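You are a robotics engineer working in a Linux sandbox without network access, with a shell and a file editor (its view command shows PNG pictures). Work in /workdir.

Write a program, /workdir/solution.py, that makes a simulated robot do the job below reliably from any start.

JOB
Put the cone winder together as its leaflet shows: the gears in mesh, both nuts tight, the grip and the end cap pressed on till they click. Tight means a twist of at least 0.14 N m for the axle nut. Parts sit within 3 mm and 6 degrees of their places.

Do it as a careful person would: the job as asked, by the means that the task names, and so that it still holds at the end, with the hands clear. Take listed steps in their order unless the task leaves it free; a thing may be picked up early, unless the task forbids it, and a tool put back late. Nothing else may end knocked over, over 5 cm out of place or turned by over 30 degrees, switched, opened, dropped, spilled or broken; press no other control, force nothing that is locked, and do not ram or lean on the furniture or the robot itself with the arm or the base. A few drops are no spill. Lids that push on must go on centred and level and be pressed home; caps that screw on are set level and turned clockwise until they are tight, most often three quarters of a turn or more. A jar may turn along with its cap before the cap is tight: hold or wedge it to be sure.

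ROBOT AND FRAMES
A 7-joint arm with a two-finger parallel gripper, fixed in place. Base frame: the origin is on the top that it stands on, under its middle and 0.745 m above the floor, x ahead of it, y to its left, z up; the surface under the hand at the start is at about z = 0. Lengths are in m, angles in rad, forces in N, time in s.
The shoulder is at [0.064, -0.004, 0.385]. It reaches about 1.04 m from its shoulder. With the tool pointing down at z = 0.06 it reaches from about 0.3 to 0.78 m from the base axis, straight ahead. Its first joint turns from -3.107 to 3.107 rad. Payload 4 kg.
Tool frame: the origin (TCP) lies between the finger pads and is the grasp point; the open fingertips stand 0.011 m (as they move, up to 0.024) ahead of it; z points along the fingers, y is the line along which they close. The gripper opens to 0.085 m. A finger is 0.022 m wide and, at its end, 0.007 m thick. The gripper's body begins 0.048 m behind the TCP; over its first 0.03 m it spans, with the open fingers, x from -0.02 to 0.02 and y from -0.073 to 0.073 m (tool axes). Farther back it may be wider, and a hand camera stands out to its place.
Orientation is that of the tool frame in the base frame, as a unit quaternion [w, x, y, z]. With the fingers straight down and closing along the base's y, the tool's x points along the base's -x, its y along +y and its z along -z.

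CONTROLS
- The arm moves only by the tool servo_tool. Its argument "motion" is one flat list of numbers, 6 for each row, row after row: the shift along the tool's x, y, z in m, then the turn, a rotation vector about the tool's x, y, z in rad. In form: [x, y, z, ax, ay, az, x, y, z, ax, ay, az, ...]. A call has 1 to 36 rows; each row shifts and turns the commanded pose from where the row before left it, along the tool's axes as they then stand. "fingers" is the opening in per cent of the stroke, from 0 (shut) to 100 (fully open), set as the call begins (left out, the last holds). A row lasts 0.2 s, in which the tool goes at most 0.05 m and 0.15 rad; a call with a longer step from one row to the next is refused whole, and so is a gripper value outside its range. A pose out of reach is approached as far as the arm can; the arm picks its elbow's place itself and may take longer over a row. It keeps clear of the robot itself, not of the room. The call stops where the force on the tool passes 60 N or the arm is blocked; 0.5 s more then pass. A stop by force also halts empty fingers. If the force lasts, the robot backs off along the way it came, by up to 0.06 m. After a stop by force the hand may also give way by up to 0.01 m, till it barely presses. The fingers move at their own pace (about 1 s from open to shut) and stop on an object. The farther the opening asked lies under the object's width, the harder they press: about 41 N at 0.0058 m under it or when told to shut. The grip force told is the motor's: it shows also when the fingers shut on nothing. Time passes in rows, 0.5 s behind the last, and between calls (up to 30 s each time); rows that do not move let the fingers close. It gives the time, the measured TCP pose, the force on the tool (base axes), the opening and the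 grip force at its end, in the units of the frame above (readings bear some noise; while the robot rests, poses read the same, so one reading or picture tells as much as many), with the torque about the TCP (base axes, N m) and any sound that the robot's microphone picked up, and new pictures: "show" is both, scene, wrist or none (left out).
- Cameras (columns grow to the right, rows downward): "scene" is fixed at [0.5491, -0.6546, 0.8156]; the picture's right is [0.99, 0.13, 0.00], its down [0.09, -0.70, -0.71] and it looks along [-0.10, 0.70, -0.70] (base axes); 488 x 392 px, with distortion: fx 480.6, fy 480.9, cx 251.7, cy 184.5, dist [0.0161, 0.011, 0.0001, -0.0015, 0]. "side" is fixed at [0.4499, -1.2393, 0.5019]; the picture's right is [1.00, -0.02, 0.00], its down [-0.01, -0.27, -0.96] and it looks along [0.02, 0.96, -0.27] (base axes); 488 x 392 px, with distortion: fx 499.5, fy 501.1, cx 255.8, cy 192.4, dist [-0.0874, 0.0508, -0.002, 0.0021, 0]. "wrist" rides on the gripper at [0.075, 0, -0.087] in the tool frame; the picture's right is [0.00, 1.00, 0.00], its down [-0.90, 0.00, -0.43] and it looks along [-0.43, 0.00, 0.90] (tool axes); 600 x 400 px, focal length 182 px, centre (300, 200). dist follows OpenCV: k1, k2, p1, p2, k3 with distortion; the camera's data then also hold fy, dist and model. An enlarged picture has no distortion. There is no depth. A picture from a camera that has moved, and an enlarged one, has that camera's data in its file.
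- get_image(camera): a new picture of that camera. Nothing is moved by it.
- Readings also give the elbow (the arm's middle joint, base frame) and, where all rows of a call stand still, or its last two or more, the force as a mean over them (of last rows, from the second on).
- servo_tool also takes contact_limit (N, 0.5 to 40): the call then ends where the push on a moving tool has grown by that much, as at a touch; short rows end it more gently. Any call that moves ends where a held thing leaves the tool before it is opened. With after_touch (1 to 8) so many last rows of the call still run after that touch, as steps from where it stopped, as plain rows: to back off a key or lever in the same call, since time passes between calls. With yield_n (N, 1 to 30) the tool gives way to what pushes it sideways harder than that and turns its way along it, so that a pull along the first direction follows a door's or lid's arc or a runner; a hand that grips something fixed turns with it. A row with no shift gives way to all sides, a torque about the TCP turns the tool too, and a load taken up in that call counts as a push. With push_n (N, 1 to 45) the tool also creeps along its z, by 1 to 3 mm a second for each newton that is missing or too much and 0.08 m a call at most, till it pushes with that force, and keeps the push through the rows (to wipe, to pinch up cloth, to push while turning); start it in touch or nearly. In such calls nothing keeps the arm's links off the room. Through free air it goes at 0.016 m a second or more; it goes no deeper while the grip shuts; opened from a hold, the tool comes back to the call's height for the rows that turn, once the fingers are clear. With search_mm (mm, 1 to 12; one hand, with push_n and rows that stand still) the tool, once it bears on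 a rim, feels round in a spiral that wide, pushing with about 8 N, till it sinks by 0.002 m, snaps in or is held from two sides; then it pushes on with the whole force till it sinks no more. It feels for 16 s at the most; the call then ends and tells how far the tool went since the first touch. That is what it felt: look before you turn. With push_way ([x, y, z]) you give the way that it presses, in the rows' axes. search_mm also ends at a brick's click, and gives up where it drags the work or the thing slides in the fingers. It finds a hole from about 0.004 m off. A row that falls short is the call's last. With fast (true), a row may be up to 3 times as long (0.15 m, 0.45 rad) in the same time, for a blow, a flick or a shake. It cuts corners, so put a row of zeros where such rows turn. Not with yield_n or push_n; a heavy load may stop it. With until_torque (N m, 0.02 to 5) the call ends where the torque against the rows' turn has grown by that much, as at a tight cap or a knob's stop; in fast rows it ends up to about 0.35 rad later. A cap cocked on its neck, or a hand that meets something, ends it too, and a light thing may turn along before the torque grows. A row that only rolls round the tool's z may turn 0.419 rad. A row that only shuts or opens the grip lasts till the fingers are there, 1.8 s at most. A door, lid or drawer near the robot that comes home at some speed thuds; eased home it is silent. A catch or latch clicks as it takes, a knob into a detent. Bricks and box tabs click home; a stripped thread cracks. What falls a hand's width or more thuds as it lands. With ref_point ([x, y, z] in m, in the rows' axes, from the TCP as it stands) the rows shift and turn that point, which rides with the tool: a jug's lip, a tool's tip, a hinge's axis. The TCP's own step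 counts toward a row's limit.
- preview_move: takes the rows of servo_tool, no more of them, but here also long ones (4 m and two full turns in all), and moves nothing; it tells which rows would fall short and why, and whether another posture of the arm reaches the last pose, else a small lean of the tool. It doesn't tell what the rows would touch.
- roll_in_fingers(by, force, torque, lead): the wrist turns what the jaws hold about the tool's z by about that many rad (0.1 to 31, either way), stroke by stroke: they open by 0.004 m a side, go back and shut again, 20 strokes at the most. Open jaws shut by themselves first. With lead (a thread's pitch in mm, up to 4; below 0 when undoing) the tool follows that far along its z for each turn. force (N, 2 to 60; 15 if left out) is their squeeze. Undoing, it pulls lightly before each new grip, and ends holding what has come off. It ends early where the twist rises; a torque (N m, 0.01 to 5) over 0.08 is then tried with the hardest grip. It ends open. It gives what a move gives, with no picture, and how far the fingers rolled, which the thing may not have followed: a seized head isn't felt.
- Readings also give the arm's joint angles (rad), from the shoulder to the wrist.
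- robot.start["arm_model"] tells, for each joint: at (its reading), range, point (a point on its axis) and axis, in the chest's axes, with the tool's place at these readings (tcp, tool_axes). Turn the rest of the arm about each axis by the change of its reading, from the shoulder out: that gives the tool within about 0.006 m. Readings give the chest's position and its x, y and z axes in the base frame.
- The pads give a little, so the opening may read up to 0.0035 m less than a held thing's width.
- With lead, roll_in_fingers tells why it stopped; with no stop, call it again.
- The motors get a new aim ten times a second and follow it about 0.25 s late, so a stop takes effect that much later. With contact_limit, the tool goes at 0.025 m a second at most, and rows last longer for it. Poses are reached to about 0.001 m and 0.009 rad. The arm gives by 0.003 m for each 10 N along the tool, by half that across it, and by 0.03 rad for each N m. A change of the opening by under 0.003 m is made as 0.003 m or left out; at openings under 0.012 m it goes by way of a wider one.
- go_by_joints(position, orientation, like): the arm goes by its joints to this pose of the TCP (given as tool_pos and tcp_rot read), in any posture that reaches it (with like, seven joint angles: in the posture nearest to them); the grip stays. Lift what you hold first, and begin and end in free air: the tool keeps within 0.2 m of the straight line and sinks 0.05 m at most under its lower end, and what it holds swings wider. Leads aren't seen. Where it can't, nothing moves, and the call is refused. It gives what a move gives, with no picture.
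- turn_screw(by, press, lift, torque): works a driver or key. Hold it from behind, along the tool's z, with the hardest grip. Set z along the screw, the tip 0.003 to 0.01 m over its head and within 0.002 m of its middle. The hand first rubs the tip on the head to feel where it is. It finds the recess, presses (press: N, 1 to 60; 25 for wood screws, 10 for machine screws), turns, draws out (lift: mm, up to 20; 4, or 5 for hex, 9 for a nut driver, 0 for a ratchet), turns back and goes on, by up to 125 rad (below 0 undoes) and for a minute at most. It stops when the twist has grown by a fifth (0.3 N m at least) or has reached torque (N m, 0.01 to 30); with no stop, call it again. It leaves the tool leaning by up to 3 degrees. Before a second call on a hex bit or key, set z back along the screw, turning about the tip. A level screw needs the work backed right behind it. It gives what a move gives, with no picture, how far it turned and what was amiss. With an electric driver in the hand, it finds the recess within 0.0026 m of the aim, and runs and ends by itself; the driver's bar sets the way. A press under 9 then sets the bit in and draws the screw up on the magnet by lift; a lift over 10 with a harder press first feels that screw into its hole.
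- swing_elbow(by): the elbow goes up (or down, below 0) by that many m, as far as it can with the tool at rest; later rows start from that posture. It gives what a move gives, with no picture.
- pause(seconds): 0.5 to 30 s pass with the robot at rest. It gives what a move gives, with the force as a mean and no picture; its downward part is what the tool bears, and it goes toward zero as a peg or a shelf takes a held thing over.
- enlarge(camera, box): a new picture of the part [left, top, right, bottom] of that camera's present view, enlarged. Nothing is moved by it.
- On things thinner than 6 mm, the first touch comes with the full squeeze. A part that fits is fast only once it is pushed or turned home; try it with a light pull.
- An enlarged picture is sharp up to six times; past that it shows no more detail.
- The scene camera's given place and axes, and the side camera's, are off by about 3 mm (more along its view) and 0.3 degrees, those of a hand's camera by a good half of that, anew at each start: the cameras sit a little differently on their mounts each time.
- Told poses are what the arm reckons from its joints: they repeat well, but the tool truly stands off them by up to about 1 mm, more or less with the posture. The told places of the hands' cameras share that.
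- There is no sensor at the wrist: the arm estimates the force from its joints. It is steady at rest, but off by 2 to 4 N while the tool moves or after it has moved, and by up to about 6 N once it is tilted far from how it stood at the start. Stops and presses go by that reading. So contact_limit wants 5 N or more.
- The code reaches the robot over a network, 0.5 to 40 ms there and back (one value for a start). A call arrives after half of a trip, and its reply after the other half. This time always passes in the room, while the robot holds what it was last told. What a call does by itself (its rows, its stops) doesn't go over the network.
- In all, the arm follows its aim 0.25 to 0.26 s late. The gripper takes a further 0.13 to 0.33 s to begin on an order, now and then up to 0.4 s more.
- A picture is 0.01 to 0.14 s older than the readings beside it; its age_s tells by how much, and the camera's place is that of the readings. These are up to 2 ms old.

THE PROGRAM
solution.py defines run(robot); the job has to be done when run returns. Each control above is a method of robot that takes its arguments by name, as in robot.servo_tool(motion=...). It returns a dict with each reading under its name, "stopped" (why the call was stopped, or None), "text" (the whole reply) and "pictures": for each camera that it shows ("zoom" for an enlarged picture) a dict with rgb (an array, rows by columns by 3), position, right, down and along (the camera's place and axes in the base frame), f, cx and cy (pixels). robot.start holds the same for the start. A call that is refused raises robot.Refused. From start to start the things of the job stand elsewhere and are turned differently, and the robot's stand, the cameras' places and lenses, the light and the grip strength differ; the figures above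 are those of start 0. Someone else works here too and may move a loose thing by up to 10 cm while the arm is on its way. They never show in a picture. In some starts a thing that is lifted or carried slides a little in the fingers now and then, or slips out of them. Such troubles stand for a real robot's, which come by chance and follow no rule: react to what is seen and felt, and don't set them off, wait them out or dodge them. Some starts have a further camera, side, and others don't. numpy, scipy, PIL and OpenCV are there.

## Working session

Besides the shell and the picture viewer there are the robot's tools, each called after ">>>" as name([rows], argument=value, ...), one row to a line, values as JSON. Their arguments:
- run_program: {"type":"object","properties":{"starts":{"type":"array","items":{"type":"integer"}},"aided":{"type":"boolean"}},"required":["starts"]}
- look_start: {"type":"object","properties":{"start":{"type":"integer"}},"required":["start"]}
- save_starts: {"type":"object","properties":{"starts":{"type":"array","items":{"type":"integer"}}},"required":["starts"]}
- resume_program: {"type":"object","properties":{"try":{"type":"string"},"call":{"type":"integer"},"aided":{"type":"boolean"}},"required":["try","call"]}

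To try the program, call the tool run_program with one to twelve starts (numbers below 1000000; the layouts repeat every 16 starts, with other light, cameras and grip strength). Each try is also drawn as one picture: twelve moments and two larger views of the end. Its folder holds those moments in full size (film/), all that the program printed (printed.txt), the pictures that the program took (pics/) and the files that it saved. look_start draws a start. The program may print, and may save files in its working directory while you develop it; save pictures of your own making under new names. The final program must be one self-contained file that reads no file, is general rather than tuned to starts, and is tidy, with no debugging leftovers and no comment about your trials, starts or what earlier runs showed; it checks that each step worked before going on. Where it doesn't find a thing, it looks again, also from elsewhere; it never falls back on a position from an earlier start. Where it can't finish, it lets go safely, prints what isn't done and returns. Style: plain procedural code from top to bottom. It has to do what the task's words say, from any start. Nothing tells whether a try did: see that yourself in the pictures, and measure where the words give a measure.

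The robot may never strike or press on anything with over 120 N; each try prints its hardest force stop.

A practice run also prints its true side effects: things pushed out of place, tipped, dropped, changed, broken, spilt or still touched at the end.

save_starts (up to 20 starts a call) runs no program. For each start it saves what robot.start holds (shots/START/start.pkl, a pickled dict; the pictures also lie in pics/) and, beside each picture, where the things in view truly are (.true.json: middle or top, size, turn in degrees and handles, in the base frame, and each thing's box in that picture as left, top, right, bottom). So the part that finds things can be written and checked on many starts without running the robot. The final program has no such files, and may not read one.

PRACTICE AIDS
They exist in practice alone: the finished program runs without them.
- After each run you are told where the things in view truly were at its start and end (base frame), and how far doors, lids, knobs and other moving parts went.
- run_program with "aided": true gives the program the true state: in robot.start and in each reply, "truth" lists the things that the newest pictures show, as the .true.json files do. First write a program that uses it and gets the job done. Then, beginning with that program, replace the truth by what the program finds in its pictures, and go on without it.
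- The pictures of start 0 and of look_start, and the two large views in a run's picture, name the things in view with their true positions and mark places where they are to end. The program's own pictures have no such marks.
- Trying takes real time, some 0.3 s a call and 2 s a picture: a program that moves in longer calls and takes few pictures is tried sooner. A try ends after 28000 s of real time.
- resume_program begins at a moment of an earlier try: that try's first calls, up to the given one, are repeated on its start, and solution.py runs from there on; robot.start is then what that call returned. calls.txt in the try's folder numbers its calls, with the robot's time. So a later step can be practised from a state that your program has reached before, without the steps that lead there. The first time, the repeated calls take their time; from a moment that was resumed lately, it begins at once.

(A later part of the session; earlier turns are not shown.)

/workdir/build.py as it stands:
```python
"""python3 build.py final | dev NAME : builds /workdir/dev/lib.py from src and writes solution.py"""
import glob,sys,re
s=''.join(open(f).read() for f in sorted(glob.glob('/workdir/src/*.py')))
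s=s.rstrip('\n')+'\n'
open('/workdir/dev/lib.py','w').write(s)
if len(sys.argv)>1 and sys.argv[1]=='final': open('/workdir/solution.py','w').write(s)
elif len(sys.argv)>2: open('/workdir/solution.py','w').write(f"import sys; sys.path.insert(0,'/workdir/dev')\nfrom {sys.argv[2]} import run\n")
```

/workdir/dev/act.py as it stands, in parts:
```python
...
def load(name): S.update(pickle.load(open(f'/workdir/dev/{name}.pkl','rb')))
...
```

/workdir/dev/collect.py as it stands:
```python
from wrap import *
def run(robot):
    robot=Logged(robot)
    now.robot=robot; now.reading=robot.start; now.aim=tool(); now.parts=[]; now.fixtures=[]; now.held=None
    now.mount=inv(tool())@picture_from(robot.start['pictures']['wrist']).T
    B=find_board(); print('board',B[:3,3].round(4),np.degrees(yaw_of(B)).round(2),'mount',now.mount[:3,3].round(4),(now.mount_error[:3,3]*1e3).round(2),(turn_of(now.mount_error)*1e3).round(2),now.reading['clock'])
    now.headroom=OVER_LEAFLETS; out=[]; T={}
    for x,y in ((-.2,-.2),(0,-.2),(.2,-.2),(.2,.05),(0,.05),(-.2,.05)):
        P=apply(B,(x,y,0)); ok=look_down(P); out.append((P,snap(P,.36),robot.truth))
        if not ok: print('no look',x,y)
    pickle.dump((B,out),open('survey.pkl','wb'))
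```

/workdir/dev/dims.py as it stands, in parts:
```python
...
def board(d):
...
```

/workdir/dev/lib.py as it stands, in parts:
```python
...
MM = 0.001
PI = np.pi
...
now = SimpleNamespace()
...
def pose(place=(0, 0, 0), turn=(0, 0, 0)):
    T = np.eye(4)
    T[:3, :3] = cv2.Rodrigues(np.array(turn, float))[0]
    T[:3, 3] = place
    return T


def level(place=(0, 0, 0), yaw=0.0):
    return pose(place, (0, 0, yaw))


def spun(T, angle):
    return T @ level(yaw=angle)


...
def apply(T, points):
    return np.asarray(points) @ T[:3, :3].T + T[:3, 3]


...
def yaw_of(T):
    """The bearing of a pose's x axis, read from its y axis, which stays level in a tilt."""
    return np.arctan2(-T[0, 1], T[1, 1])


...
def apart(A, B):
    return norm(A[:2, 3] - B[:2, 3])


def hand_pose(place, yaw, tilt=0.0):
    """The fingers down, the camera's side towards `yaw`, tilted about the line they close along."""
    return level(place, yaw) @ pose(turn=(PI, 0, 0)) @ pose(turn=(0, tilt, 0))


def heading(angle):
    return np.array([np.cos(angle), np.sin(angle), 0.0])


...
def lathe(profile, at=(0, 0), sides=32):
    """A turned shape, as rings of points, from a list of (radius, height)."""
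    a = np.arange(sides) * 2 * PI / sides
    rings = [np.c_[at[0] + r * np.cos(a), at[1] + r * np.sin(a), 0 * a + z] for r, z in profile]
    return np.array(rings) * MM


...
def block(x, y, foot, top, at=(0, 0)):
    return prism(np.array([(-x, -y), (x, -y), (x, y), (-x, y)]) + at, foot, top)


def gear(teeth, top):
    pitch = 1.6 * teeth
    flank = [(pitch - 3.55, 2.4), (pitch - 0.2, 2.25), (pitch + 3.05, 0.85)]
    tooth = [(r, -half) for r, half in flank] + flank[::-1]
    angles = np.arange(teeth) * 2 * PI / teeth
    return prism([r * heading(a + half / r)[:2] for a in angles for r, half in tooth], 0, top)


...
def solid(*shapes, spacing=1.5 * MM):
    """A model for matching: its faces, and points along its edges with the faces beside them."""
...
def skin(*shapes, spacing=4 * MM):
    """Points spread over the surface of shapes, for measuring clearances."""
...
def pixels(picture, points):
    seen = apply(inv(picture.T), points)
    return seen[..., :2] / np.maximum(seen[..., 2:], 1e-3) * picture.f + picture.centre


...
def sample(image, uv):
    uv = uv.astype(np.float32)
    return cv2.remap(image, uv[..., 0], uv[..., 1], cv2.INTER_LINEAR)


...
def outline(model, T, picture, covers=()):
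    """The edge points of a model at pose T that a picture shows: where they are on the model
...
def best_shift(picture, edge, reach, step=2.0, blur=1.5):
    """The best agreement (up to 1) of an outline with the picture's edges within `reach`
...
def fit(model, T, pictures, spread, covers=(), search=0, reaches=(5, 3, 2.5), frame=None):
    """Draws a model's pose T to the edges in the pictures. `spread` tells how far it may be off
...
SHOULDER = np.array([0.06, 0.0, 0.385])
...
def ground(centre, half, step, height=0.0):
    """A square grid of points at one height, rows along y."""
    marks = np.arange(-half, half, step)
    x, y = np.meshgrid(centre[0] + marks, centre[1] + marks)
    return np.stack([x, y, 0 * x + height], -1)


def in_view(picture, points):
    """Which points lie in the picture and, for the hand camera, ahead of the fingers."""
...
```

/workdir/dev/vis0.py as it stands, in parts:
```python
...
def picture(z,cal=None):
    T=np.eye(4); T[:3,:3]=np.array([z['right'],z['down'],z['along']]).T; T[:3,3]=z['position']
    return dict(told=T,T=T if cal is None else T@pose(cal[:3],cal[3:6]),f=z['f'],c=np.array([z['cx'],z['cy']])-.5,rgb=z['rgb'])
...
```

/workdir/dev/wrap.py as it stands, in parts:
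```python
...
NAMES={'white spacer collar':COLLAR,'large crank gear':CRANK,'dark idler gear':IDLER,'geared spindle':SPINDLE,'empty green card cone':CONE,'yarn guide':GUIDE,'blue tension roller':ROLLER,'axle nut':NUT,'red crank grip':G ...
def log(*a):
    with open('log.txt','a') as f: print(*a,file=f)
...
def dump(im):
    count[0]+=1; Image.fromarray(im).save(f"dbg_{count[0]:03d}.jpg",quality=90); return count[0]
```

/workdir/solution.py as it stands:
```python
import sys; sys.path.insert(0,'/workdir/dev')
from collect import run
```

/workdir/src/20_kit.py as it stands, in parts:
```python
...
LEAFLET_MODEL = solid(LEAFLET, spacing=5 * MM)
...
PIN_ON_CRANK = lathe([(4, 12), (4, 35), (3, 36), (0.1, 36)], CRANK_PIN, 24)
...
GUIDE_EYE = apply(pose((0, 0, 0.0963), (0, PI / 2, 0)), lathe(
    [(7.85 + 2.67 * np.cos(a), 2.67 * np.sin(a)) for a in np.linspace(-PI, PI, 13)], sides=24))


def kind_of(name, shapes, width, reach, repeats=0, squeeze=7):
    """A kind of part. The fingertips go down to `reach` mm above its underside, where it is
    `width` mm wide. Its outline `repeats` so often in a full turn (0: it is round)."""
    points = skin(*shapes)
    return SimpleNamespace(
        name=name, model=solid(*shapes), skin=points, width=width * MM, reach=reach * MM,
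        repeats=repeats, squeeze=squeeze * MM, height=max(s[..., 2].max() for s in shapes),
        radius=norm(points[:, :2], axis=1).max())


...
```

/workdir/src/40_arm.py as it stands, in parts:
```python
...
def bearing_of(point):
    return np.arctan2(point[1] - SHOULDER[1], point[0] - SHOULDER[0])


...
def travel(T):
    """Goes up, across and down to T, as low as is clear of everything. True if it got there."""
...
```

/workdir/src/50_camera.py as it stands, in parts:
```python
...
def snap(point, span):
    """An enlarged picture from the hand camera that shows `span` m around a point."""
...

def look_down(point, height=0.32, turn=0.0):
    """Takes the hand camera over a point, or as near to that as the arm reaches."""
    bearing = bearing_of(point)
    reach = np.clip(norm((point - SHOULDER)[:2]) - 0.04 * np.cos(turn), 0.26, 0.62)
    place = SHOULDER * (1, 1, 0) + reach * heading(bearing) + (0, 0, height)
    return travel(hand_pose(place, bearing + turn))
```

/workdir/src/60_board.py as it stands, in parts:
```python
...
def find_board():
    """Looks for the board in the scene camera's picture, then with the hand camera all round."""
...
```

View /tmp/m.png

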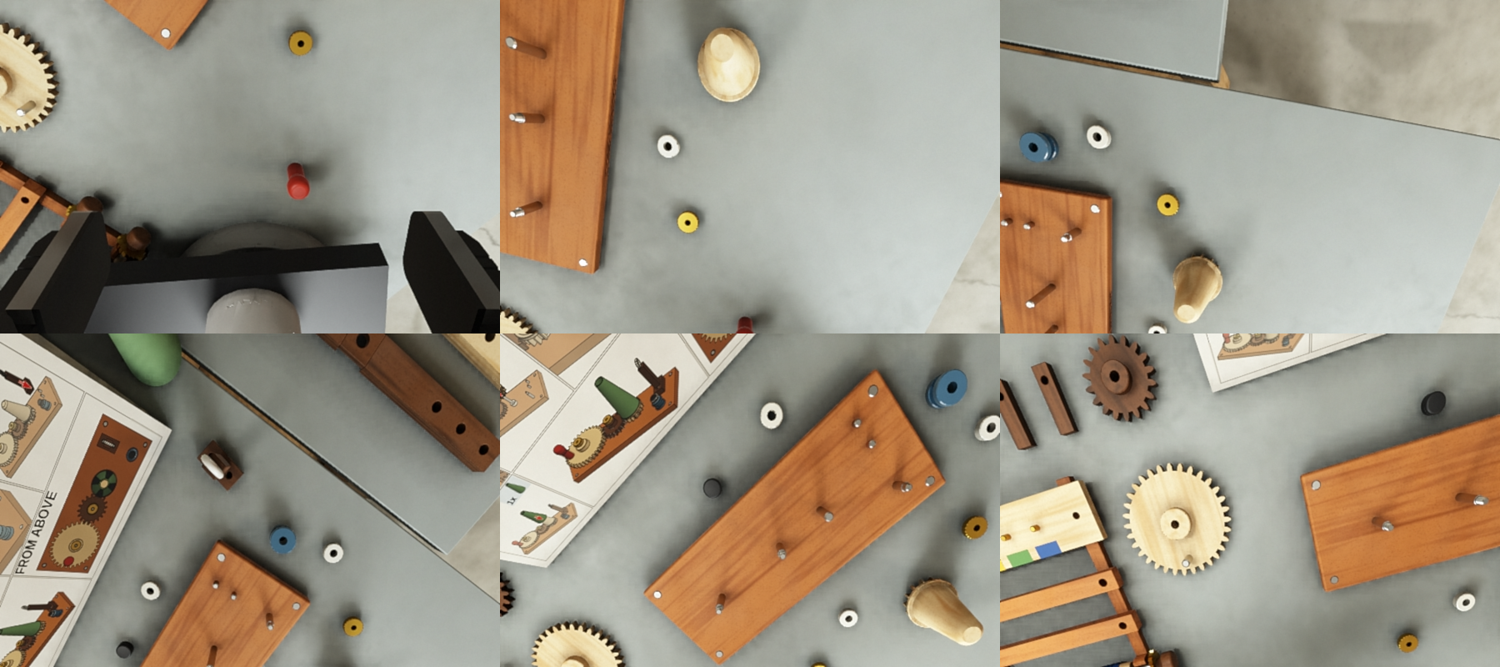

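```bash
cd /workdir; python3 - <<'E'
s=open('src/50_camera.py').read()
i=s.index('def look_down')
s=s[:i]+'''def look_down(point, height=0.32, turn=0.0):
    """Takes the hand camera over a point; for a far one the hand leans out towards it."""
    bearing, distance = bearing_of(point), norm((point - SHOULDER)[:2])
    tilt = np.clip(2 * (distance - 0.62), 0, 0.4) * np.cos(turn)
    reach = np.clip(distance - 0.04 * np.cos(turn) - 0.2 * abs(tilt), 0.26, 0.62 + 0.2 * abs(tilt))
    place = SHOULDER * (1, 1, 0) + reach * heading(bearing) + (0, 0, height)
    return travel(hand_pose(place, bearing + turn, tilt))

'''
open('src/50_camera.py','w').write(s)
s=open('dev/collect.py').read()
s=s.replace("((-.2,-.2),(0,-.2),(.2,-.2),(.2,.05),(0,.05),(-.2,.05))","((-.22,-.2),(0,-.2),(.22,-.2),(.22,.1),(0,.05),(-.22,.1))").replace("snap(P,.36)","snap(P,.42)").replace("    B=find_board(); print(","    B=find_board(); log(")
open('dev/collect.py','w').write(s)
E
python3 build.py dev collect
```

```text
(no output)
```

>>> run_program(starts=[18,19,20,21,22,23,24,30], aided=true)

```text
start 18: the program ran to its end; ended at 64 s after 43 calls; force stops 0; side effects: none; picture: runs/023_start18/film.png
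truly, at the start (base frame, m): white spacer collar middle [0.196, 0.391, 0.005], turned 120.0 degrees; white spacer collar middle [0.568, 0.205, 0.005], turned -120.0 degrees; white spacer collar middle [0.643, 0.117, 0.005], turned -139.0 degrees; large crank gear middle [0.301, 0.179, 0.018], turned -115.0 degrees; dark idler gear middle [0.282, 0.331, 0.012], turned 2.0 degrees; geared spindle middle [0.695, 0.273, 0.05], turned 15.0 degrees; empty green card cone middle [0.458, 0.091, 0.055], turned -28.0 degrees; yarn guide middle [0.692, 0.411, 0.053], turned 127.0 degrees; blue tension roller middle [0.464, 0.203, 0.012], turned 57.0 degrees; axle nut middle [0.211, 0.494, 0.007], turned -127.0 degrees; axle nut middle [0.528, 0.43, 0.007], turned 155.0 degrees; red crank grip middle [0.372, 0.419, 0.024], turned -97.0 degrees; black end cap middle [0.544, 0.077, 0.007], turned 50.0 degrees; cone winder leaflet middle [0.477, 0.567, 0.133], turned 1.0 degrees; shaft lever middle [0.137, 0.5, 0.006], turned 0.0 degrees; blue warp roller middle [0.04, 0.23, 0.023], turned 0.0 degrees
truly, at the end (base frame, m): white spacer collar middle [0.196, 0.391, 0.005], turned 120.0 degrees; white spacer collar middle [0.568, 0.205, 0.005], turned -120.0 degrees; white spacer collar middle [0.643, 0.117, 0.005], turned -139.0 degrees; large crank gear middle [0.301, 0.179, 0.018], turned -115.0 degrees; dark idler gear middle [0.282, 0.331, 0.012], turned 2.0 degrees; geared spindle middle [0.695, 0.273, 0.05], turned 15.0 degrees; empty green card cone middle [0.458, 0.091, 0.055], turned -28.0 degrees; yarn guide middle [0.692, 0.411, 0.053], turned 127.0 degrees; blue tension roller middle [0.464, 0.203, 0.012], turned 57.0 degrees; axle nut middle [0.211, 0.494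, 0.007], turned -127.0 degrees; axle nut middle [0.528, 0.43, 0.007], turned 155.0 degrees; red crank grip middle [0.372, 0.419, 0.024], turned -97.0 degrees; black end cap middle [0.544, 0.077, 0.007], turned 50.0 degrees; shaft lever middle [0.137, 0.5, 0.006], turned 0.0 degrees; shaft lever middle [0.093, 0.5, 0.006], turned 0.0 degrees; castle top middle [0.027, 0.405, 0.023], turned 0.0 degrees

start 19: the program ran to its end; ended at 67 s after 44 calls; force stops 0; side effects: none; picture: runs/023_start19/film.png
truly, at the start (base frame, m): white spacer collar middle [0.214, -0.245, 0.005], turned 15.0 degrees; white spacer collar middle [0.199, -0.561, 0.005], turned -63.0 degrees; white spacer collar middle [0.435, -0.531, 0.005], turned -137.0 degrees; large crank gear middle [0.325, -0.296, 0.018], turned -87.0 degrees; dark idler gear middle [0.447, -0.262, 0.012], turned -175.0 degrees; geared spindle middle [0.248, -0.738, 0.05], turned -2.0 degrees; empty green card cone middle [0.416, -0.699, 0.055], turned 164.0 degrees; yarn guide middle [0.208, -0.641, 0.053], turned -63.0 degrees; blue tension roller middle [0.134, -0.39, 0.012], turned -29.0 degrees; axle nut middle [0.096, -0.657, 0.007], turned -159.0 degrees; axle nut middle [0.151, -0.528, 0.007], turned 127.0 degrees; red crank grip middle [0.216, -0.301, 0.024], turned 86.0 degrees; black end cap middle [0.145, -0.691, 0.007], turned -51.0 degrees; bare cloth roller middle [0.168, -0.09, 0.023], turned -90.0 degrees; blue warp roller middle [0.23, -0.09, 0.023], turned -90.0 degrees; end rail middle [0.287, -0.077, 0.02], turned -90.0 degrees
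truly, at the end (base frame, m): white spacer collar middle [0.214, -0.245, 0.005], turned 15.0 degrees; white spacer collar middle [0.199, -0.561, 0.005], turned -63.0 degrees; white spacer collar middle [0.435, -0.531, 0.005], turned -137.0 degrees; large crank gear middle [0.325, -0.296, 0.018], turned -87.0 degrees; dark idler gear middle [0.447, -0.262, 0.012], turned -175.0 degrees; geared spindle middle [0.248, -0.738, 0.05], turned -2.0 degrees; empty green card cone middle [0.416, -0.699, 0.055], turned 164.0 degrees; yarn guide middle [0.208, -0.641, 0.053], turned -63.0 degrees; blue tension roller middle [0.134, -0.39, 0.012], turned -29.0 degrees; axle nut middle [0.096, -0.657, 0.007], turned -159.0 degrees; axle nut middle [0.151, -0.528, 0.007], turned 127.0 degrees; red crank grip middle [0.216, -0.301, 0.024], turned 86.0 degrees; black end cap middle [0.145, -0.691, 0.007], turned -51.0 degrees; shaft lever middle [0.5, -0.187, 0.006], turned -90.0 degrees; shaft lever middle [0.5, -0.143, 0.006], turned -90.0 degrees; castle top middle [0.405, -0.077, 0.023], turned -90.0 degrees

start 20: the program ran to its end; ended at 66 s after 44 calls; force stops 0; side effects: none; picture: runs/023_start20/film.png
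truly, at the start (base frame, m): white spacer collar middle [0.607, -0.017, 0.005], turned -114.0 degrees; white spacer collar middle [0.51, 0.098, 0.005], turned 131.0 degrees; white spacer collar middle [0.496, -0.335, 0.005], turned 117.0 degrees; large crank gear middle [0.339, -0.102, 0.018], turned 136.0 degrees; dark idler gear middle [0.366, 0.141, 0.012], turned 18.0 degrees; geared spindle middle [0.457, -0.208, 0.05], turned 23.0 degrees; empty green card cone middle [0.724, -0.178, 0.055], turned 22.0 degrees; yarn guide middle [0.893, -0.086, 0.053], turned 39.0 degrees; blue tension roller middle [0.428, -0.407, 0.012], turned -101.0 degrees; axle nut middle [0.444, 0.092, 0.007], turned 154.0 degrees; axle nut middle [0.466, -0.126, 0.007], turned 39.0 degrees; red crank grip middle [0.227, -0.184, 0.024], turned -114.0 degrees; black end cap middle [0.685, -0.253, 0.007], turned 12.0 degrees; cone winder leaflet middle [0.706, 0.091, 0.133], turned -45.0 degrees; shaft lever middle [0.415, 0.292, 0.006], turned -45.0 degrees; shaft lever middle [0.384, 0.323, 0.006], turned -45.0 degrees
truly, at the end (base frame, m): white spacer collar middle [0.607, -0.017, 0.005], turned -114.0 degrees; white spacer collar middle [0.51, 0.098, 0.005], turned 131.0 degrees; white spacer collar middle [0.496, -0.335, 0.005], turned 117.0 degrees; large crank gear middle [0.339, -0.102, 0.018], turned 136.0 degrees; dark idler gear middle [0.366, 0.141, 0.012], turned 18.0 degrees; geared spindle middle [0.457, -0.208, 0.05], turned 23.0 degrees; empty green card cone middle [0.724, -0.178, 0.055], turned 22.0 degrees; yarn guide middle [0.893, -0.086, 0.053], turned 39.0 degrees; blue tension roller middle [0.428, -0.407, 0.012], turned -101.0 degrees; axle nut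 middle [0.444, 0.092, 0.007], turned 154.0 degrees; axle nut middle [0.466, -0.126, 0.007], turned 39.0 degrees; red crank grip middle [0.227, -0.184, 0.024], turned -114.0 degrees; black end cap middle [0.685, -0.253, 0.007], turned 12.0 degrees; shaft lever middle [0.415, 0.292, 0.006], turned -45.0 degrees; shaft lever middle [0.384, 0.323, 0.006], turned -45.0 degrees; castle top middle [0.27, 0.303, 0.023], turned -45.0 degrees

start 21: the program ran to its end; ended at 68 s after 44 calls; force stops 0; side effects: none; picture: runs/023_start21/film.png
truly, at the start (base frame, m): white spacer collar middle [0.206, -0.358, 0.005], turned 54.0 degrees; white spacer collar middle [0.322, -0.759, 0.005], turned -17.0 degrees; white spacer collar middle [0.204, -0.667, 0.005], turned -105.0 degrees; large crank gear middle [0.321, -0.289, 0.018], turned -90.0 degrees; dark idler gear middle [0.493, -0.261, 0.012], turned 86.0 degrees; geared spindle middle [0.019, -0.605, 0.05], turned -156.0 degrees; empty green card cone middle [0.383, -0.745, 0.055], turned 25.0 degrees; yarn guide middle [0.129, -0.771, 0.053], turned -2.0 degrees; blue tension roller middle [0.174, -0.601, 0.012], turned 23.0 degrees; axle nut middle [0.423, -0.513, 0.007], turned 165.0 degrees; axle nut middle [0.438, -0.392, 0.007], turned 67.0 degrees; red crank grip middle [0.176, -0.408, 0.024], turned -16.0 degrees; black end cap middle [0.157, -0.71, 0.007], turned 118.0 degrees; blue warp roller middle [0.23, -0.09, 0.023], turned -90.0 degrees; end rail middle [0.287, -0.077, 0.02], turned -90.0 degrees; end rail middle [0.337, -0.077, 0.02], turned -90.0 degrees
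truly, at the end (base frame, m): white spacer collar middle [0.206, -0.358, 0.005], turned 54.0 degrees; white spacer collar middle [0.322, -0.759, 0.005], turned -17.0 degrees; white spacer collar middle [0.204, -0.667, 0.005], turned -105.0 degrees; large crank gear middle [0.321, -0.289, 0.018], turned -90.0 degrees; dark idler gear middle [0.493, -0.261, 0.012], turned 86.0 degrees; geared spindle middle [0.019, -0.605, 0.05], turned -156.0 degrees; empty green card cone middle [0.383, -0.745, 0.055], turned 25.0 degrees; yarn guide middle [0.129, -0.771, 0.053], turned -2.0 degrees; blue tension roller middle [0.174, -0.601, 0.012], turned 23.0 degrees; axle nut middle [0.423, -0.513, 0.007], turned 165.0 degrees; axle nut middle [0.438, -0.392, 0.007], turned 67.0 degrees; red crank grip middle [0.176, -0.408, 0.024], turned -16.0 degrees; black end cap middle [0.157, -0.71, 0.007], turned 118.0 degrees; shaft lever middle [0.5, -0.187, 0.006], turned -90.0 degrees; shaft lever middle [0.5, -0.143, 0.006], turned -90.0 degrees; castle top middle [0.405, -0.077, 0.023], turned -90.0 degrees

start 22: the program ran to its end; ended at 70 s after 45 calls; force stops 0; side effects: none; picture: runs/023_start22/film.png
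truly, at the start (base frame, m): white spacer collar middle [0.408, 0.184, 0.005], turned -121.0 degrees; white spacer collar middle [0.451, 0.227, 0.005], turned 110.0 degrees; white spacer collar middle [0.283, 0.415, 0.005], turned 151.0 degrees; large crank gear middle [0.163, 0.262, 0.018], turned 4.0 degrees; dark idler gear middle [0.092, 0.475, 0.012], turned 1.0 degrees; geared spindle middle [0.402, 0.12, 0.05], turned -94.0 degrees; empty green card cone middle [0.644, 0.418, 0.055], turned 115.0 degrees; yarn guide middle [0.563, 0.417, 0.053], turned -147.0 degrees; blue tension roller middle [0.496, 0.424, 0.012], turned 53.0 degrees; axle nut middle [0.114, 0.364, 0.007], turned 175.0 degrees; axle nut middle [0.493, 0.199, 0.007], turned -74.0 degrees; red crank grip middle [0.272, 0.114, 0.024], turned 161.0 degrees; black end cap middle [0.373, 0.415, 0.007], turned -52.0 degrees
truly, at the end (base frame, m): white spacer collar middle [0.408, 0.184, 0.005], turned -121.0 degrees; white spacer collar middle [0.451, 0.227, 0.005], turned 110.0 degrees; white spacer collar middle [0.283, 0.415, 0.005], turned 151.0 degrees; large crank gear middle [0.163, 0.262, 0.018], turned 4.0 degrees; dark idler gear middle [0.092, 0.475, 0.012], turned 1.0 degrees; geared spindle middle [0.402, 0.12, 0.05], turned -94.0 degrees; empty green card cone middle [0.644, 0.418, 0.055], turned 115.0 degrees; yarn guide middle [0.563, 0.417, 0.053], turned -147.0 degrees; blue tension roller middle [0.496, 0.424, 0.012], turned 53.0 degrees; axle nut middle [0.114, 0.364, 0.007], turned 175.0 degrees; axle nut middle [0.493, 0.199, 0.007], turned -74.0 degrees; red crank grip middle [0.272, 0.114, 0.024], turned 161.0 degrees; black end cap middle [0.373, 0.415, 0.007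], turned -52.0 degrees; shaft lever middle [0.037, 0.5, 0.006], turned 0.0 degrees; shaft lever middle [-0.007, 0.5, 0.006], turned 0.0 degrees; cone winder leaflet middle [0.385, 0.564, 0.133], turned 0.0 degrees

start 23: the program ran to its end; ended at 67 s after 43 calls; force stops 0; side effects: none; picture: runs/023_start23/film.png
truly, at the start (base frame, m): white spacer collar middle [0.319, 0.14, 0.005], turned -73.0 degrees; white spacer collar middle [0.187, 0.093, 0.005], turned 147.0 degrees; white spacer collar middle [0.373, 0.204, 0.005], turned 67.0 degrees; large crank gear middle [0.198, 0.316, 0.018], turned -5.0 degrees; dark idler gear middle [0.165, 0.438, 0.012], turned -10.0 degrees; geared spindle middle [0.584, 0.07, 0.05], turned 136.0 degrees; empty green card cone middle [0.632, 0.245, 0.055], turned 58.0 degrees; yarn guide middle [0.646, 0.421, 0.053], turned -101.0 degrees; blue tension roller middle [0.433, 0.082, 0.012], turned -156.0 degrees; axle nut middle [0.312, 0.413, 0.007], turned -29.0 degrees; axle nut middle [0.566, 0.173, 0.007], turned 127.0 degrees; red crank grip middle [0.442, 0.178, 0.024], turned 144.0 degrees; black end cap middle [0.381, 0.111, 0.007], turned 61.0 degrees
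truly, at the end (base frame, m): white spacer collar middle [0.319, 0.14, 0.005], turned -73.0 degrees; white spacer collar middle [0.187, 0.093, 0.005], turned 147.0 degrees; white spacer collar middle [0.373, 0.204, 0.005], turned 67.0 degrees; large crank gear middle [0.198, 0.316, 0.018], turned -5.0 degrees; dark idler gear middle [0.165, 0.438, 0.012], turned -10.0 degrees; geared spindle middle [0.584, 0.07, 0.05], turned 136.0 degrees; empty green card cone middle [0.632, 0.245, 0.055], turned 58.0 degrees; yarn guide middle [0.646, 0.421, 0.053], turned -101.0 degrees; blue tension roller middle [0.433, 0.082, 0.012], turned -156.0 degrees; axle nut middle [0.312, 0.413, 0.007], turned -29.0 degrees; axle nut middle [0.566, 0.173, 0.007], turned 127.0 degrees; red crank grip middle [0.442, 0.178, 0.024], turned 144.0 degrees; black end cap middle [0.381, 0.111, 0.007], turned 61.0 degrees; shaft lever middle [0.087, 0.5, 0.006], turned 0.0 degrees; shaft lever middle [0.043, 0.5, 0.006], turned 0.0 degrees; cone winder leaflet middle [0.435, 0.564, 0.133], turned 0.0 degrees

start 24: the program ran to its end; ended at 68 s after 43 calls; force stops 0; side effects: none; picture: runs/023_start24/film.png
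truly, at the start (base frame, m): white spacer collar middle [0.017, -0.315, 0.005], turned 51.0 degrees; white spacer collar middle [0.416, -0.49, 0.005], turned 17.0 degrees; white spacer collar middle [0.164, -0.604, 0.005], turned -148.0 degrees; large crank gear middle [0.282, -0.181, 0.018], turned -84.0 degrees; dark idler gear middle [0.408, -0.152, 0.012], turned 94.0 degrees; geared spindle middle [0.223, -0.522, 0.05], turned 37.0 degrees; empty green card cone middle [0.053, -0.555, 0.055], turned 95.0 degrees; yarn guide middle [0.416, -0.653, 0.053], turned -108.0 degrees; blue tension roller middle [0.215, -0.448, 0.012], turned 125.0 degrees; axle nut middle [0.176, -0.307, 0.007], turned -111.0 degrees; axle nut middle [0.189, -0.355, 0.007], turned -48.0 degrees; red crank grip middle [0.223, -0.604, 0.024], turned -155.0 degrees; black end cap middle [0.479, -0.665, 0.007], turned -5.0 degrees; shaft lever middle [0.5, -0.087, 0.006], turned -90.0 degrees; shaft lever middle [0.5, -0.043, 0.006], turned -90.0 degrees; castle top middle [0.405, 0.023, 0.023], turned -90.0 degrees
truly, at the end (base frame, m): white spacer collar middle [0.017, -0.315, 0.005], turned 51.0 degrees; white spacer collar middle [0.416, -0.49, 0.005], turned 17.0 degrees; white spacer collar middle [0.164, -0.604, 0.005], turned -148.0 degrees; large crank gear middle [0.282, -0.181, 0.018], turned -84.0 degrees; dark idler gear middle [0.408, -0.152, 0.012], turned 94.0 degrees; geared spindle middle [0.223, -0.522, 0.05], turned 37.0 degrees; empty green card cone middle [0.053, -0.555, 0.055], turned 95.0 degrees; yarn guide middle [0.416, -0.653, 0.053], turned -108.0 degrees; blue tension roller middle [0.215, -0.448, 0.012], turned 125.0 degrees; axle nut middle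 [0.176, -0.307, 0.007], turned -111.0 degrees; axle nut middle [0.189, -0.355, 0.007], turned -48.0 degrees; red crank grip middle [0.223, -0.604, 0.024], turned -155.0 degrees; black end cap middle [0.479, -0.665, 0.007], turned -5.0 degrees; shaft lever middle [0.5, -0.087, 0.006], turned -90.0 degrees; shaft lever middle [0.5, -0.043, 0.006], turned -90.0 degrees; cone winder leaflet middle [0.567, -0.424, 0.133], turned -89.0 degrees

start 30: the program ran to its end; ended at 66 s after 45 calls; force stops 0; side effects: none; picture: runs/023_start30/film.png
truly, at the start (base frame, m): white spacer collar middle [0.338, -0.111, 0.005], turned 80.0 degrees; white spacer collar middle [0.405, -0.113, 0.005], turned -66.0 degrees; white spacer collar middle [0.285, 0.019, 0.005], turned 23.0 degrees; large crank gear middle [0.354, 0.08, 0.018], turned -42.0 degrees; dark idler gear middle [0.253, -0.055, 0.012], turned -88.0 degrees; geared spindle middle [0.644, -0.062, 0.05], turned -124.0 degrees; empty green card cone middle [0.767, -0.181, 0.055], turned -50.0 degrees; yarn guide middle [0.532, -0.287, 0.053], turned 165.0 degrees; blue tension roller middle [0.687, -0.201, 0.012], turned 130.0 degrees; axle nut middle [0.504, -0.204, 0.007], turned -105.0 degrees; axle nut middle [0.37, -0.2, 0.007], turned -169.0 degrees; red crank grip middle [0.583, 0.029, 0.024], turned -55.0 degrees; black end cap middle [0.564, -0.241, 0.007], turned 75.0 degrees
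truly, at the end (base frame, m): white spacer collar middle [0.338, -0.111, 0.005], turned 80.0 degrees; white spacer collar middle [0.405, -0.113, 0.005], turned -66.0 degrees; white spacer collar middle [0.285, 0.019, 0.005], turned 23.0 degrees; large crank gear middle [0.354, 0.08, 0.018], turned -42.0 degrees; dark idler gear middle [0.253, -0.055, 0.012], turned -88.0 degrees; geared spindle middle [0.644, -0.062, 0.05], turned -124.0 degrees; empty green card cone middle [0.767, -0.181, 0.055], turned -50.0 degrees; yarn guide middle [0.532, -0.287, 0.053], turned 165.0 degrees; blue tension roller middle [0.687, -0.201, 0.012], turned 130.0 degrees; axle nut middle [0.504, -0.204, 0.007], turned -105.0 degrees; axle nut middle [0.37, -0.2, 0.007], turned -169.0 degrees; red crank grip middle [0.583, 0.029, 0.024], turned -55.0 degrees; black end cap middle [0.564, -0.241, 0.007], turned 75.0 degrees; shaft lever middle [0.415, 0.292, 0.006], turned -45.0 degrees; shaft lever middle [0.384, 0.323, 0.006], turned -45.0 degrees; castle top middle [0.27, 0.303, 0.023], turned -45.0 degrees
```

```bash
cd /workdir; grep -h -E "^board|REFUS|stopped|out of" runs/023*/log.txt | cut -c1-150; cat > dev/sv.py <<'E'
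from wrap import *
import glob,sys
sys.path.insert(0,'/workdir'); import tr,os
os.chdir('/workdir')
def surveys(pat='runs/02[23]*/survey.pkl'):
    for f in sorted(glob.glob(pat)):
        s=int(f.split('start')[1].split('/')[0]); B,out=pickle.load(open(f,'rb'))
        yield s,B,[p for _,p,_ in out],[(NAMES[t['name']],level((*t['centre'][:2],0),np.radians(t['yaw']))) for t in tr.truth(s%16) if t['name'] in NAMES]
def silhouette(model,T,pic):
    m=np.zeros(pic.rgb.shape[:2],np.uint8)
    for q in np.round(pixels(pic,apply(T,model.quads))).astype(np.int32): cv2.fillConvexPoly(m,q,1)
    return m
E
cat > /tmp/a.py <<'E'
import sys; sys.path.insert(0,'/workdir/dev')
from sv import *
np.set_printoptions(precision=2,suppress=True,linewidth=200)
St={}
def feat(rgb):
    L=np.log(rgb.astype(np.float32)+8); return np.stack([L[...,0]-L[...,1],L[...,2]-L[...,1],L.mean(-1)],-1)
for s,B,pics,truth in surveys():
    tabs=[]
    for p in pics:
        P=ground(B[:3,3],.36,.006); Q=apply(inv(B),P); ok=in_view(p,P)&((np.abs(Q[...,0])>.17)|(np.abs(Q[...,1])>.08))&(Q[...,1]<.14)&(Q[...,1]>-.25)&(np.abs(Q[...,0])<.25)
        F=feat(p.rgb); f=sample(F,pixels(p,P))[ok]; tab=np.median(f,0); tabs.append(tab)
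        for k,T in truth:
            if in_view(p,apply(T,k.skin)).all():
                m=cv2.erode(silhouette(k.model,T,p),np.ones((5,5),np.uint8))>0
                St.setdefault(k.name,[]).append(np.percentile(F[m]-tab,(25,50,75),axis=0))
    print(s,np.mean(tabs,0),np.std(tabs,0),np.percentile(f-tab,(3,97),axis=0).T.ravel())
for k,v in St.items():
    v=np.array(v); print(f'{k:11s}',len(v),'med',v[:,1].mean(0),'sd',v[:,1].std(0),'min',v[:,1].min(0),'max',v[:,1].max(0),'iqr',(v[:,2]-v[:,0]).mean(0))
E
python3 /tmp/a.py
```

```text
board [0.4856 0.32   0.    ] 0.19 mount [ 0.0751  0.     -0.0874] [-1.33  0.27 -4.92] [-2.08  1.86  0.99] 38.7
board [ 0.3201 -0.5359  0.    ] -89.95 mount [ 0.0753  0.     -0.0872] [ 0.89  0.91 -0.94] [5.12 1.51 0.54] 38.9
board [ 0.534  -0.0812  0.    ] -45.03 mount [ 0.0751 -0.0001 -0.0873] [-0.1  -0.37  1.71] [2.99 1.77 0.85] 40.5
board [ 0.3199 -0.5354  0.    ] -90.01 mount [ 0.075   0.0002 -0.0872] [ 0.24 -0.47  3.4 ] [2.09 1.24 0.81] 38.9
board [0.3852 0.3197 0.    ] -0.01 mount [ 0.0751 -0.     -0.0872] [ 0.2   1.95 -2.58] [ 1.14 -0.7  -0.36] 43.0
board [0.4348 0.3201 0.    ] -0.01 mount [ 0.0749 -0.0002 -0.0873] [ 0.5  -0.08 -1.01] [3.58 1.34 0.27] 40.4
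board [ 0.3202 -0.4356  0.    ] -90.25 mount [ 0.0755  0.0001 -0.0871] [-0.04  2.78 -3.68] [3.87 2.59 1.14] 40.2
board [ 0.5335 -0.0814  0.    ] -44.96 mount [ 0.075  -0.     -0.0872] [-0.54 -0.14  0.5 ] [1.33 0.61 0.2 ] 40.0
16 [-0.02 -0.05  5.1 ] [0.   0.   0.05] [-0.01  0.07 -0.11  0.02 -0.4   0.2 ]
17 [ 0.01 -0.07  5.08] [0.   0.01 0.09] [-0.02  0.34 -0.26  0.02 -0.65  0.25]
18 [-0.07 -0.06  4.98] [0.   0.01 0.15] [-0.02  0.4  -0.3   0.04 -0.82  0.38]
19 [ 0.   -0.04  4.94] [0.   0.01 0.14] [-0.02  0.23 -0.29  0.04 -0.68  0.27]
20 [-0.01 -0.04  5.13] [0.01 0.02 0.09] [-0.03  0.2  -0.3   0.06 -0.57  0.24]
21 [ 0.04 -0.08  5.08] [0.01 0.02 0.11] [-0.02  0.31 -0.3   0.04 -0.7   0.2 ]
22 [ 0.01 -0.1   5.01] [0.   0.01 0.07] [-0.01  0.21 -0.34  0.02 -0.52  0.24]
23 [-0.02 -0.08  4.96] [0.   0.01 0.09] [-0.01  0.32 -0.31  0.02 -0.66  0.22]
24 [-0.02 -0.08  5.32] [0.   0.01 0.12] [-0.03  0.12 -0.26  0.05 -0.6   0.16]
30 [-0.01 -0.1   5.14] [0.01 0.02 0.09] [-0.02  0.16 -0.24  0.05 -0.6   0.25]
nut         50 med [ 0.2  -0.77 -0.22] sd [0.13 0.37 0.42] min [-0.02 -1.11 -1.05] max [0.41 0.06 0.59] iqr [0.03 0.15 0.14]
collar      62 med [0.03 0.01 0.35] sd [0.01 0.02 0.1 ] min [-0.01 -0.03  0.06] max [0.06 0.07 0.59] iqr [0.02 0.04 0.38]
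spindle     17 med [ 0.17 -0.28 -0.03] sd [0.06 0.08 0.18] min [ 0.07 -0.38 -0.38] max [ 0.27 -0.15  0.21] iqr [0.11 0.15 0.44]
roller      24 med [-0.34  0.21 -0.34] sd [0.07 0.03 0.17] min [-0.42  0.13 -0.64] max [-0.13  0.25  0.03] iqr [0.06 0.03 0.33]
yarn guide  12 med [ 0.4  -0.26 -1.02] sd [0.05 0.05 0.24] min [ 0.34 -0.35 -1.55] max [ 0.48 -0.18 -0.68] iqr [0.23 0.19 0.77]
end cap     20 med [ 0.02  0.02 -1.05] sd [0.01 0.02 0.21] min [-0.01 -0.03 -1.36] max [ 0.07  0.05 -0.59] iqr [0.03 0.03 0.27]
crank gear  16 med [ 0.1  -0.17  0.14] sd [0.04 0.07 0.07] min [ 0.02 -0.27  0.01] max [0.19 0.01 0.3 ] iqr [0.03 0.06 0.09]
grip        19 med [ 0.96 -0.17 -0.73] sd [0.12 0.04 0.2 ] min [ 0.73 -0.25 -1.17] max [ 1.16 -0.07 -0.46] iqr [0.32 0.13 0.61]
cone        10 med [-0.19 -0.33 -0.5 ] sd [0.01 0.05 0.24] min [-0.21 -0.44 -0.89] max [-0.17 -0.23 -0.2 ] iqr [0.05 0.1  0.64]
idler gear  15 med [ 0.33 -0.21 -0.56] sd [0.05 0.05 0.14] min [ 0.24 -0.29 -0.74] max [ 0.4  -0.12 -0.33] iqr [0.04 0.05 0.26]
```

```bash
cd /workdir; python3 - <<'E'
s=open('src/20_kit.py').read()
i=s.index('def kind_of')
s=s[:i]+'''def kind_of(name, shapes, tint, width, reach, repeats=0, squeeze=7):
    """A kind of part. Its tint is its colour against the table's (see `tints`). The fingertips
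    go down to `reach` mm above its underside, where it is `width` mm wide, and close by `squeeze`
    mm more. Its outline `repeats` so often in a full turn (0: it is round)."""
    points = skin(*shapes)
    return SimpleNamespace(
        name=name, model=solid(*shapes), skin=points, tint=np.array(tint), repeats=repeats,
        width=width * MM, reach=reach * MM, squeeze=squeeze * MM,
        height=max(shape[..., 2].max() for shape in shapes), radius=norm(points[:, :2], axis=1).max())


COLLAR = kind_of(
    "collar", [lathe([(0.1, 0), (10, 0), (10, 9.5), (9.5, 10), (4.25, 10), (4.25, 1)])],
    tint=(0.03, 0.01, 0.45), width=20, reach=2.5)
CRANK = kind_of(
    "crank gear", [gear(32, 12), lathe([(15, 12), (15, 24), (4.2, 24), (4.2, 12)]), PIN_ON_CRANK],
    tint=(0.1, -0.17, 0.3), width=30, reach=14, repeats=32)
IDLER = kind_of(
    "idler gear", [gear(18, 12), lathe([(12, 12), (12, 24), (4.25, 24), (4.25, 12)])],
    tint=(0.33, -0.21, -0.45), width=24, reach=14, repeats=18)
NUT = kind_of(
    "nut", [lathe([(0.1, 0), (7, 0), (7, 4.5), (11, 4.5), (11, 12.4), (10.4, 13), (3.2, 13), (3.2, 1)])],
    tint=(0.22, -0.85, -0.2), width=22, reach=3.5)
GRIP = kind_of(
    "grip", [lathe([(0.1, 0), (8.3, 0), (8.3, 24), (11.2, 35.5), (11.2, 38), (10.4, 44), (9.2, 46.7),
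                    (6.8, 48), (0.1, 48)])],
    tint=(0.96, -0.17, -0.65), width=23, reach=20)
SPINDLE = kind_of(
    "spindle", [gear(14, 14), lathe([(0.1, 15.6), (27.2, 15.6), (27.2, 19.2), (22.6, 19.2),
                                     (12.75, 94.7), (8.1, 99.2), (0.1, 99.2)])],
    tint=(0.17, -0.28, 0.05), width=34.6, reach=60, repeats=14)
ROLLER = kind_of(
    "roller", [lathe([(0.1, 0), (13, 0), (13, 7.2), (9.2, 9.5), (9.2, 14.5), (13, 16.8), (13, 23.2),
                      (12.2, 24), (4.15, 24), (4.15, 1)])],
    tint=(-0.34, 0.21, -0.3), width=26, reach=3)
CAP = kind_of(
    "end cap", [lathe([(0.1, 0), (9, 0), (9, 11), (8.55, 12.05), (7.5, 12.5), (0.1, 12.5)])],
    tint=(0.02, 0.02, -0.85), width=18, reach=2.5)
GUIDE = kind_of(
    "yarn guide", [block(10.9, 19.8, 0, 16.2), block(6.8, 6.7, 16.2, 86.8), GUIDE_EYE, *GUIDE_HOLES],
    tint=(0.4, -0.26, -0.9), width=13.6, reach=45, repeats=2)
CONE = kind_of(
    "cone", [lathe([(0.1, 0), (25.4, 0), (10.5, 110.3), (8.4, 110.3), (10.4, 95)])],
    tint=(-0.19, -0.33, -0.4), width=29, reach=80, squeeze=3)
KINDS = [COLLAR, CRANK, IDLER, NUT, GRIP, SPINDLE, ROLLER, CAP, GUIDE, CONE]
KIT = KINDS + [COLLAR, COLLAR, NUT]

'''
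s=s.replace('''sides=24))

''','''sides=24))
GUIDE_HOLES = [lathe([(3.5, 16.22), (3.4, 16.22), (3.4, 15)], (0, y), 16) for y in (-11, 11)]

''',1)
open('src/20_kit.py','w').write(s)
E
cat > src/70_find.py <<'E'

# ---------------------------------------------------------------- finding the parts

def tints(rgb):
    """Red over green, blue over green and brightness, as logarithms."""
    red, green, blue = np.moveaxis(np.log(rgb.astype(np.float32) + 8), -1, 0)
    return np.stack([red - green, blue - green, (red + green + blue) / 3], -1)


def table_tint(picture):
    """The colour of the table round the board."""
    points = ground(now.board[:3, 3], 0.25, 0.005)
    x, y, _ = np.abs(apply(inv(now.board), points)).transpose(2, 0, 1)
    beside = in_view(picture, points) & (x < 0.2) & (y > 0.07) & (y < 0.14)
    return np.median(sample(tints(picture.rgb), pixels(picture, points))[beside], 0)


def scale_of(picture):
    """Pixels to the metre at the table."""
    return picture.f * -picture.T[2, 2] / picture.T[2, 3]


def against_table(picture):
    """The picture's tints less those of the table around each pixel."""
    tint = tints(cv2.GaussianBlur(picture.rgb, (0, 0), 0.8)) - now.table
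    grey = np.float32(norm(tint[..., :2], axis=-1) < 0.07) + 1e-4
    blur = 0.02 * scale_of(picture)
    tint[..., 2] -= (cv2.GaussianBlur(tint[..., 2] * grey, (0, 0), blur)
                     / cv2.GaussianBlur(grey, (0, 0), blur))
    return tint


def likeness(kind, tint):
    """How much each pixel looks like a kind of part, from 0 to 1."""
    hue, brightness = kind.tint[:2], kind.tint[2]
    depth = norm(hue)
    if depth < 0.1:
        plain = np.exp(-0.5 * (norm(tint[..., :2] - hue, axis=-1) / 0.08) ** 2)
        return plain * np.clip(2 * tint[..., 2] / brightness - 0.4, 0, 1)
    along, across = tint[..., :2] @ hue / depth, tint[..., :2] @ (-hue[1], hue[0]) / depth
    return np.exp(-0.5 * ((np.log(np.maximum(along / depth, 0.01)) / 0.5) ** 2
                          + (across / (0.03 + 0.15 * depth)) ** 2
                          + ((tint[..., 2] - brightness) / 0.6) ** 2))


def silhouette(model, T, picture):
    mask = np.zeros(picture.rgb.shape[:2], np.uint8)
    for quad in np.round(np.clip(pixels(picture, apply(T, model.quads)), -9e3, 9e3)).astype(np.int32):
        cv2.fillConvexPoly(mask, quad, 1)
    return mask > 0


def cast(picture, uv, height):
    """The points at a height that pixels look at."""
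    rays = np.concatenate([(uv - picture.centre) / picture.f, 1 + 0 * uv[..., :1]], -1) @ picture.T[:3, :3].T
    return picture.T[:3, 3] + rays * (height - picture.T[2, 3]) / np.minimum(rays[..., 2:], -1e-3)


def best_of(model, poses, picture, search, covers=()):
    """Of several poses, the one whose outline matches best, shifted level to its match."""
    score, shift, T = max(((*best_shift(picture, outline(model, T, picture, covers), search), T)
                           for T in poses), key=lambda found: found[0])
    middle = apply(T, model.points.mean(0))
    return pose(cast(picture, pixels(picture, middle) + shift, middle[2]) - middle) @ T, score


def spins(kind, T):
    """A pose turned about the part's axis in steps, over one repeat of its outline."""
    if not kind.repeats:
        return [T]
    steps = 18 if kind is GUIDE else 6
    return [spun(T, a * 2 * PI / kind.repeats) for a in np.arange(steps) / steps - 0.5]


def sightings(picture, kinds):
    """The standing parts of these kinds that a picture seems to show, with their scores."""
    tint, scale, found = against_table(picture), scale_of(picture), []
    rows, columns = np.indices(picture.rgb.shape[:2])
    usable = in_view(picture, cast(picture, np.stack([columns, rows], -1), 0))
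    for model, T in [(LEAFLET_MODEL, now.leaflet)]:
        usable &= ~silhouette(model, T, picture)
    for kind in kinds:
        alike = np.float32(likeness(kind, tint) * usable)
        size = scale * max(kind.radius, 0.2 * kind.height)
        blobs = cv2.GaussianBlur(alike, (0, 0), 0.5 * size) - cv2.GaussianBlur(alike, (0, 0), 1.5 * size)
        for _ in range(2 + 2 * sum(other is kind for other in KIT)):
            row, column = np.unravel_index(np.argmax(blobs), blobs.shape)
            if blobs[row, column] < 0.08:
                break
            cv2.circle(blobs, (int(column), int(row)), int(2 * size), 0, -1)
            place = cast(picture, np.array([column, row]), 0.5 * kind.height)
            search = 2 * int(0.4 * size + 2)
            T, score = best_of(kind.model, spins(kind, level(place * (1, 1, 0))), picture, search)
            if score < 0.25:
                continue
            T, score, _ = fit(kind.model, T, [picture], [0.005, 0.005, 0, 0, 0, 0.1 * (kind.repeats > 0)],
                              reaches=(3, 2.5))
            if in_view(picture, apply(T, kind.skin)).mean() > 0.8:
                found.append(SimpleNamespace(kind=kind, T=T, score=score,
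                                             colour=alike[silhouette(kind.model, T, picture)].mean()))
    return found

E
python3 build.py; cat > /tmp/a.py <<'E'
import sys; sys.path.insert(0,'/workdir/dev')
from sv import *
np.set_printoptions(precision=2,suppress=True,linewidth=200)
R=[]
for s,B,pics,truth in surveys():
    now.board=B; now.table=table_tint(pics[4]); t=time.time()
    L=B@pose((0,.146,0)); now.leaflet,sc,_=fit(LEAFLET_MODEL,L,pics[3:],[.02,.02,0,0,0,.05],search=20,reaches=(6,4,3))
    D=inv(B)@now.leaflet
    F=[f for p in pics for f in sightings(p,KINDS)]
    for f in F:
        d,k=min(((apart(f.T,T),k.name) for k,T in truth)); R.append((s,f.kind.name,k if d<.006 else 'near' if d<.03 else 'none',f.score,f.colour,d,apply(inv(B),f.T[:3,3])[:2]))
    print(s,'leaf',D[:2,3]*1e3,round(np.degrees(yaw_of(D)),1),round(sc,2),round(time.time()-t),'best',[(k.name[:4],round(max([f.score for f in F if f.kind is k and apart(f.T,T)<.006],default=0),2)) for k,T in truth if max([f.score for f in F if f.kind is k and apart(f.T,T)<.006],default=0)<.55])
pickle.dump(R,open('/tmp/R.pkl','wb'))
for k in KINDS:
    tp=np.array([r[3:6] for r in R if r[1]==k.name==r[2]]); print(k.name,len(tp),'score',np.percentile(tp[:,0],(0,10,50)),'col',np.percentile(tp[:,1],(0,10,50)),'err',np.percentile(tp[:,2]*1e3,(50,100)))
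    print('    FP',[(r[0],r[2][:5],round(r[3],2),round(float(r[4]),2)) for r in sorted(R,key=lambda r:-r[3]) if r[1]==k.name!=r[2]][:7])
E
python3 /tmp/a.py 2>&1 | sed 's/np.float64//g; s/np.float32//g'
```

```text
16 leaf [  0.41 148.81] -0.2 0.9 13 best [('cone', 0), ('grip', 0)]
17 leaf [ 16.25 150.97] 0.7 0.88 12 best [('cran', (0.54)), ('idle', (0.47))]
18 leaf [  1.6  152.36] 0.5 0.63 12 best [('idle', (0.51))]
19 leaf [  0.28 148.62] 0.0 0.84 11 best [('cran', (0.48)), ('idle', 0)]
20 leaf [  0.1  148.54] 0.1 0.89 9 best [('idle', (0.5))]
21 leaf [  0.17 149.05] 0.1 0.79 11 best [('cran', (0.49)), ('idle', (0.41))]
22 leaf [  0.16 148.37] -0.0 0.91 10 best [('idle', (0.5))]
23 leaf [  0.2  149.05] 0.1 0.91 13 best [('cran', (0.55)), ('idle', (0.48))]
24 leaf [ -0.34 152.75] 1.1 0.59 10 best [('coll', 0), ('cran', (0.42)), ('idle', 0)]
30 leaf [  0.44 144.96] 0.6 0.86 11 best [('cran', (0.47)), ('idle', (0.41))]
collar 88 score [0.7  0.78 0.86] col [0.18 0.34 0.55] err [0.78 2.33]
    FP [(21, 'nut', (0.91), 0.58), (18, 'nut', (0.86), 0.43), (18, 'nut', (0.86), 0.43), (22, 'nut', (0.82), 0.21), (30, 'nut', (0.76), 0.58), (21, 'nut', (0.76), 0.52), (20, 'none', (0.56), 0.37)]
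crank gear 17 score [0.29 0.45 0.51] col [0.17 0.33 0.69] err [0.68 1.79]
    FP []
idler gear 13 score [0.34 0.35 0.45] col [0.57 0.58 0.66] err [0.91 1.52]
    FP []
nut 59 score [0.73 0.76 0.81] col [0.06 0.25 0.53] err [0.91 2.23]
    FP [(22, 'none', (0.49), 0.11), (30, 'none', (0.48), 0.15), (18, 'none', (0.47), 0.14), (21, 'none', (0.46), 0.15), (23, 'crank', (0.42), 0.07), (30, 'crank', (0.41), 0.05), (22, 'near', (0.4), 0.04)]
grip 36 score [0.71 0.72 0.77] col [0.43 0.49 0.63] err [1.04 2.1 ]
    FP [(20, 'near', (0.54), 0.07), (19, 'none', (0.51), 0.07), (19, 'none', (0.4), 0.07), (23, 'none', (0.4), 0.06), (17, 'none', (0.38), 0.17), (20, 'yarn ', (0.27), 0.16)]
spindle 29 score [0.34 0.45 0.55] col [0.33 0.45 0.59] err [0.8  5.46]
    FP [(23, 'near', (0.38), 0.35), (18, 'near', (0.33), 0.51), (22, 'near', (0.3), 0.78), (20, 'near', (0.27), 0.57), (23, 'none', (0.27), 0.55), (19, 'near', (0.27), 0.55), (22, 'none', (0.27), 0.28)]
roller 37 score [0.59 0.63 0.67] col [0.34 0.41 0.69] err [1.   1.88]
    FP [(18, 'near', (0.57), 0.08), (16, 'near', (0.29), 0.55)]
end cap 24 score [0.63 0.71 0.79] col [0.43 0.57 0.73] err [0.92 3.05]
    FP [(20, 'near', (0.92), 0.37), (18, 'near', (0.91), 0.24), (19, 'near', (0.9), 0.36), (18, 'colla', (0.88), 0.05), (20, 'colla', (0.86), 0.09), (30, 'near', (0.83), 0.41), (17, 'colla', (0.8), 0.07)]
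yarn guide 14 score [0.56 0.57 0.61] col [0.39 0.42 0.52] err [0.91 1.45]
    FP [(21, 'none', (0.36), 0.14), (19, 'near', (0.35), 0.35), (19, 'none', (0.34), 0.18), (18, 'none', (0.31), 0.11), (19, 'none', (0.29), 0.17), (21, 'none', (0.29), 0.13), (17, 'none', (0.28), 0.1)]
cone 14 score [0.57 0.63 0.72] col [0.37 0.41 0.54] err [0.85 3.48]
    FP [(17, 'none', (0.34), 0.03), (16, 'none', (0.3), 0.19), (16, 'none', (0.29), 0.03), (20, 'none', (0.24), 0.04), (22, 'none', (0.21), 0.04), (18, 'none', (0.2), 0.05), (23, 'none', (0.17), 0.04)]
```

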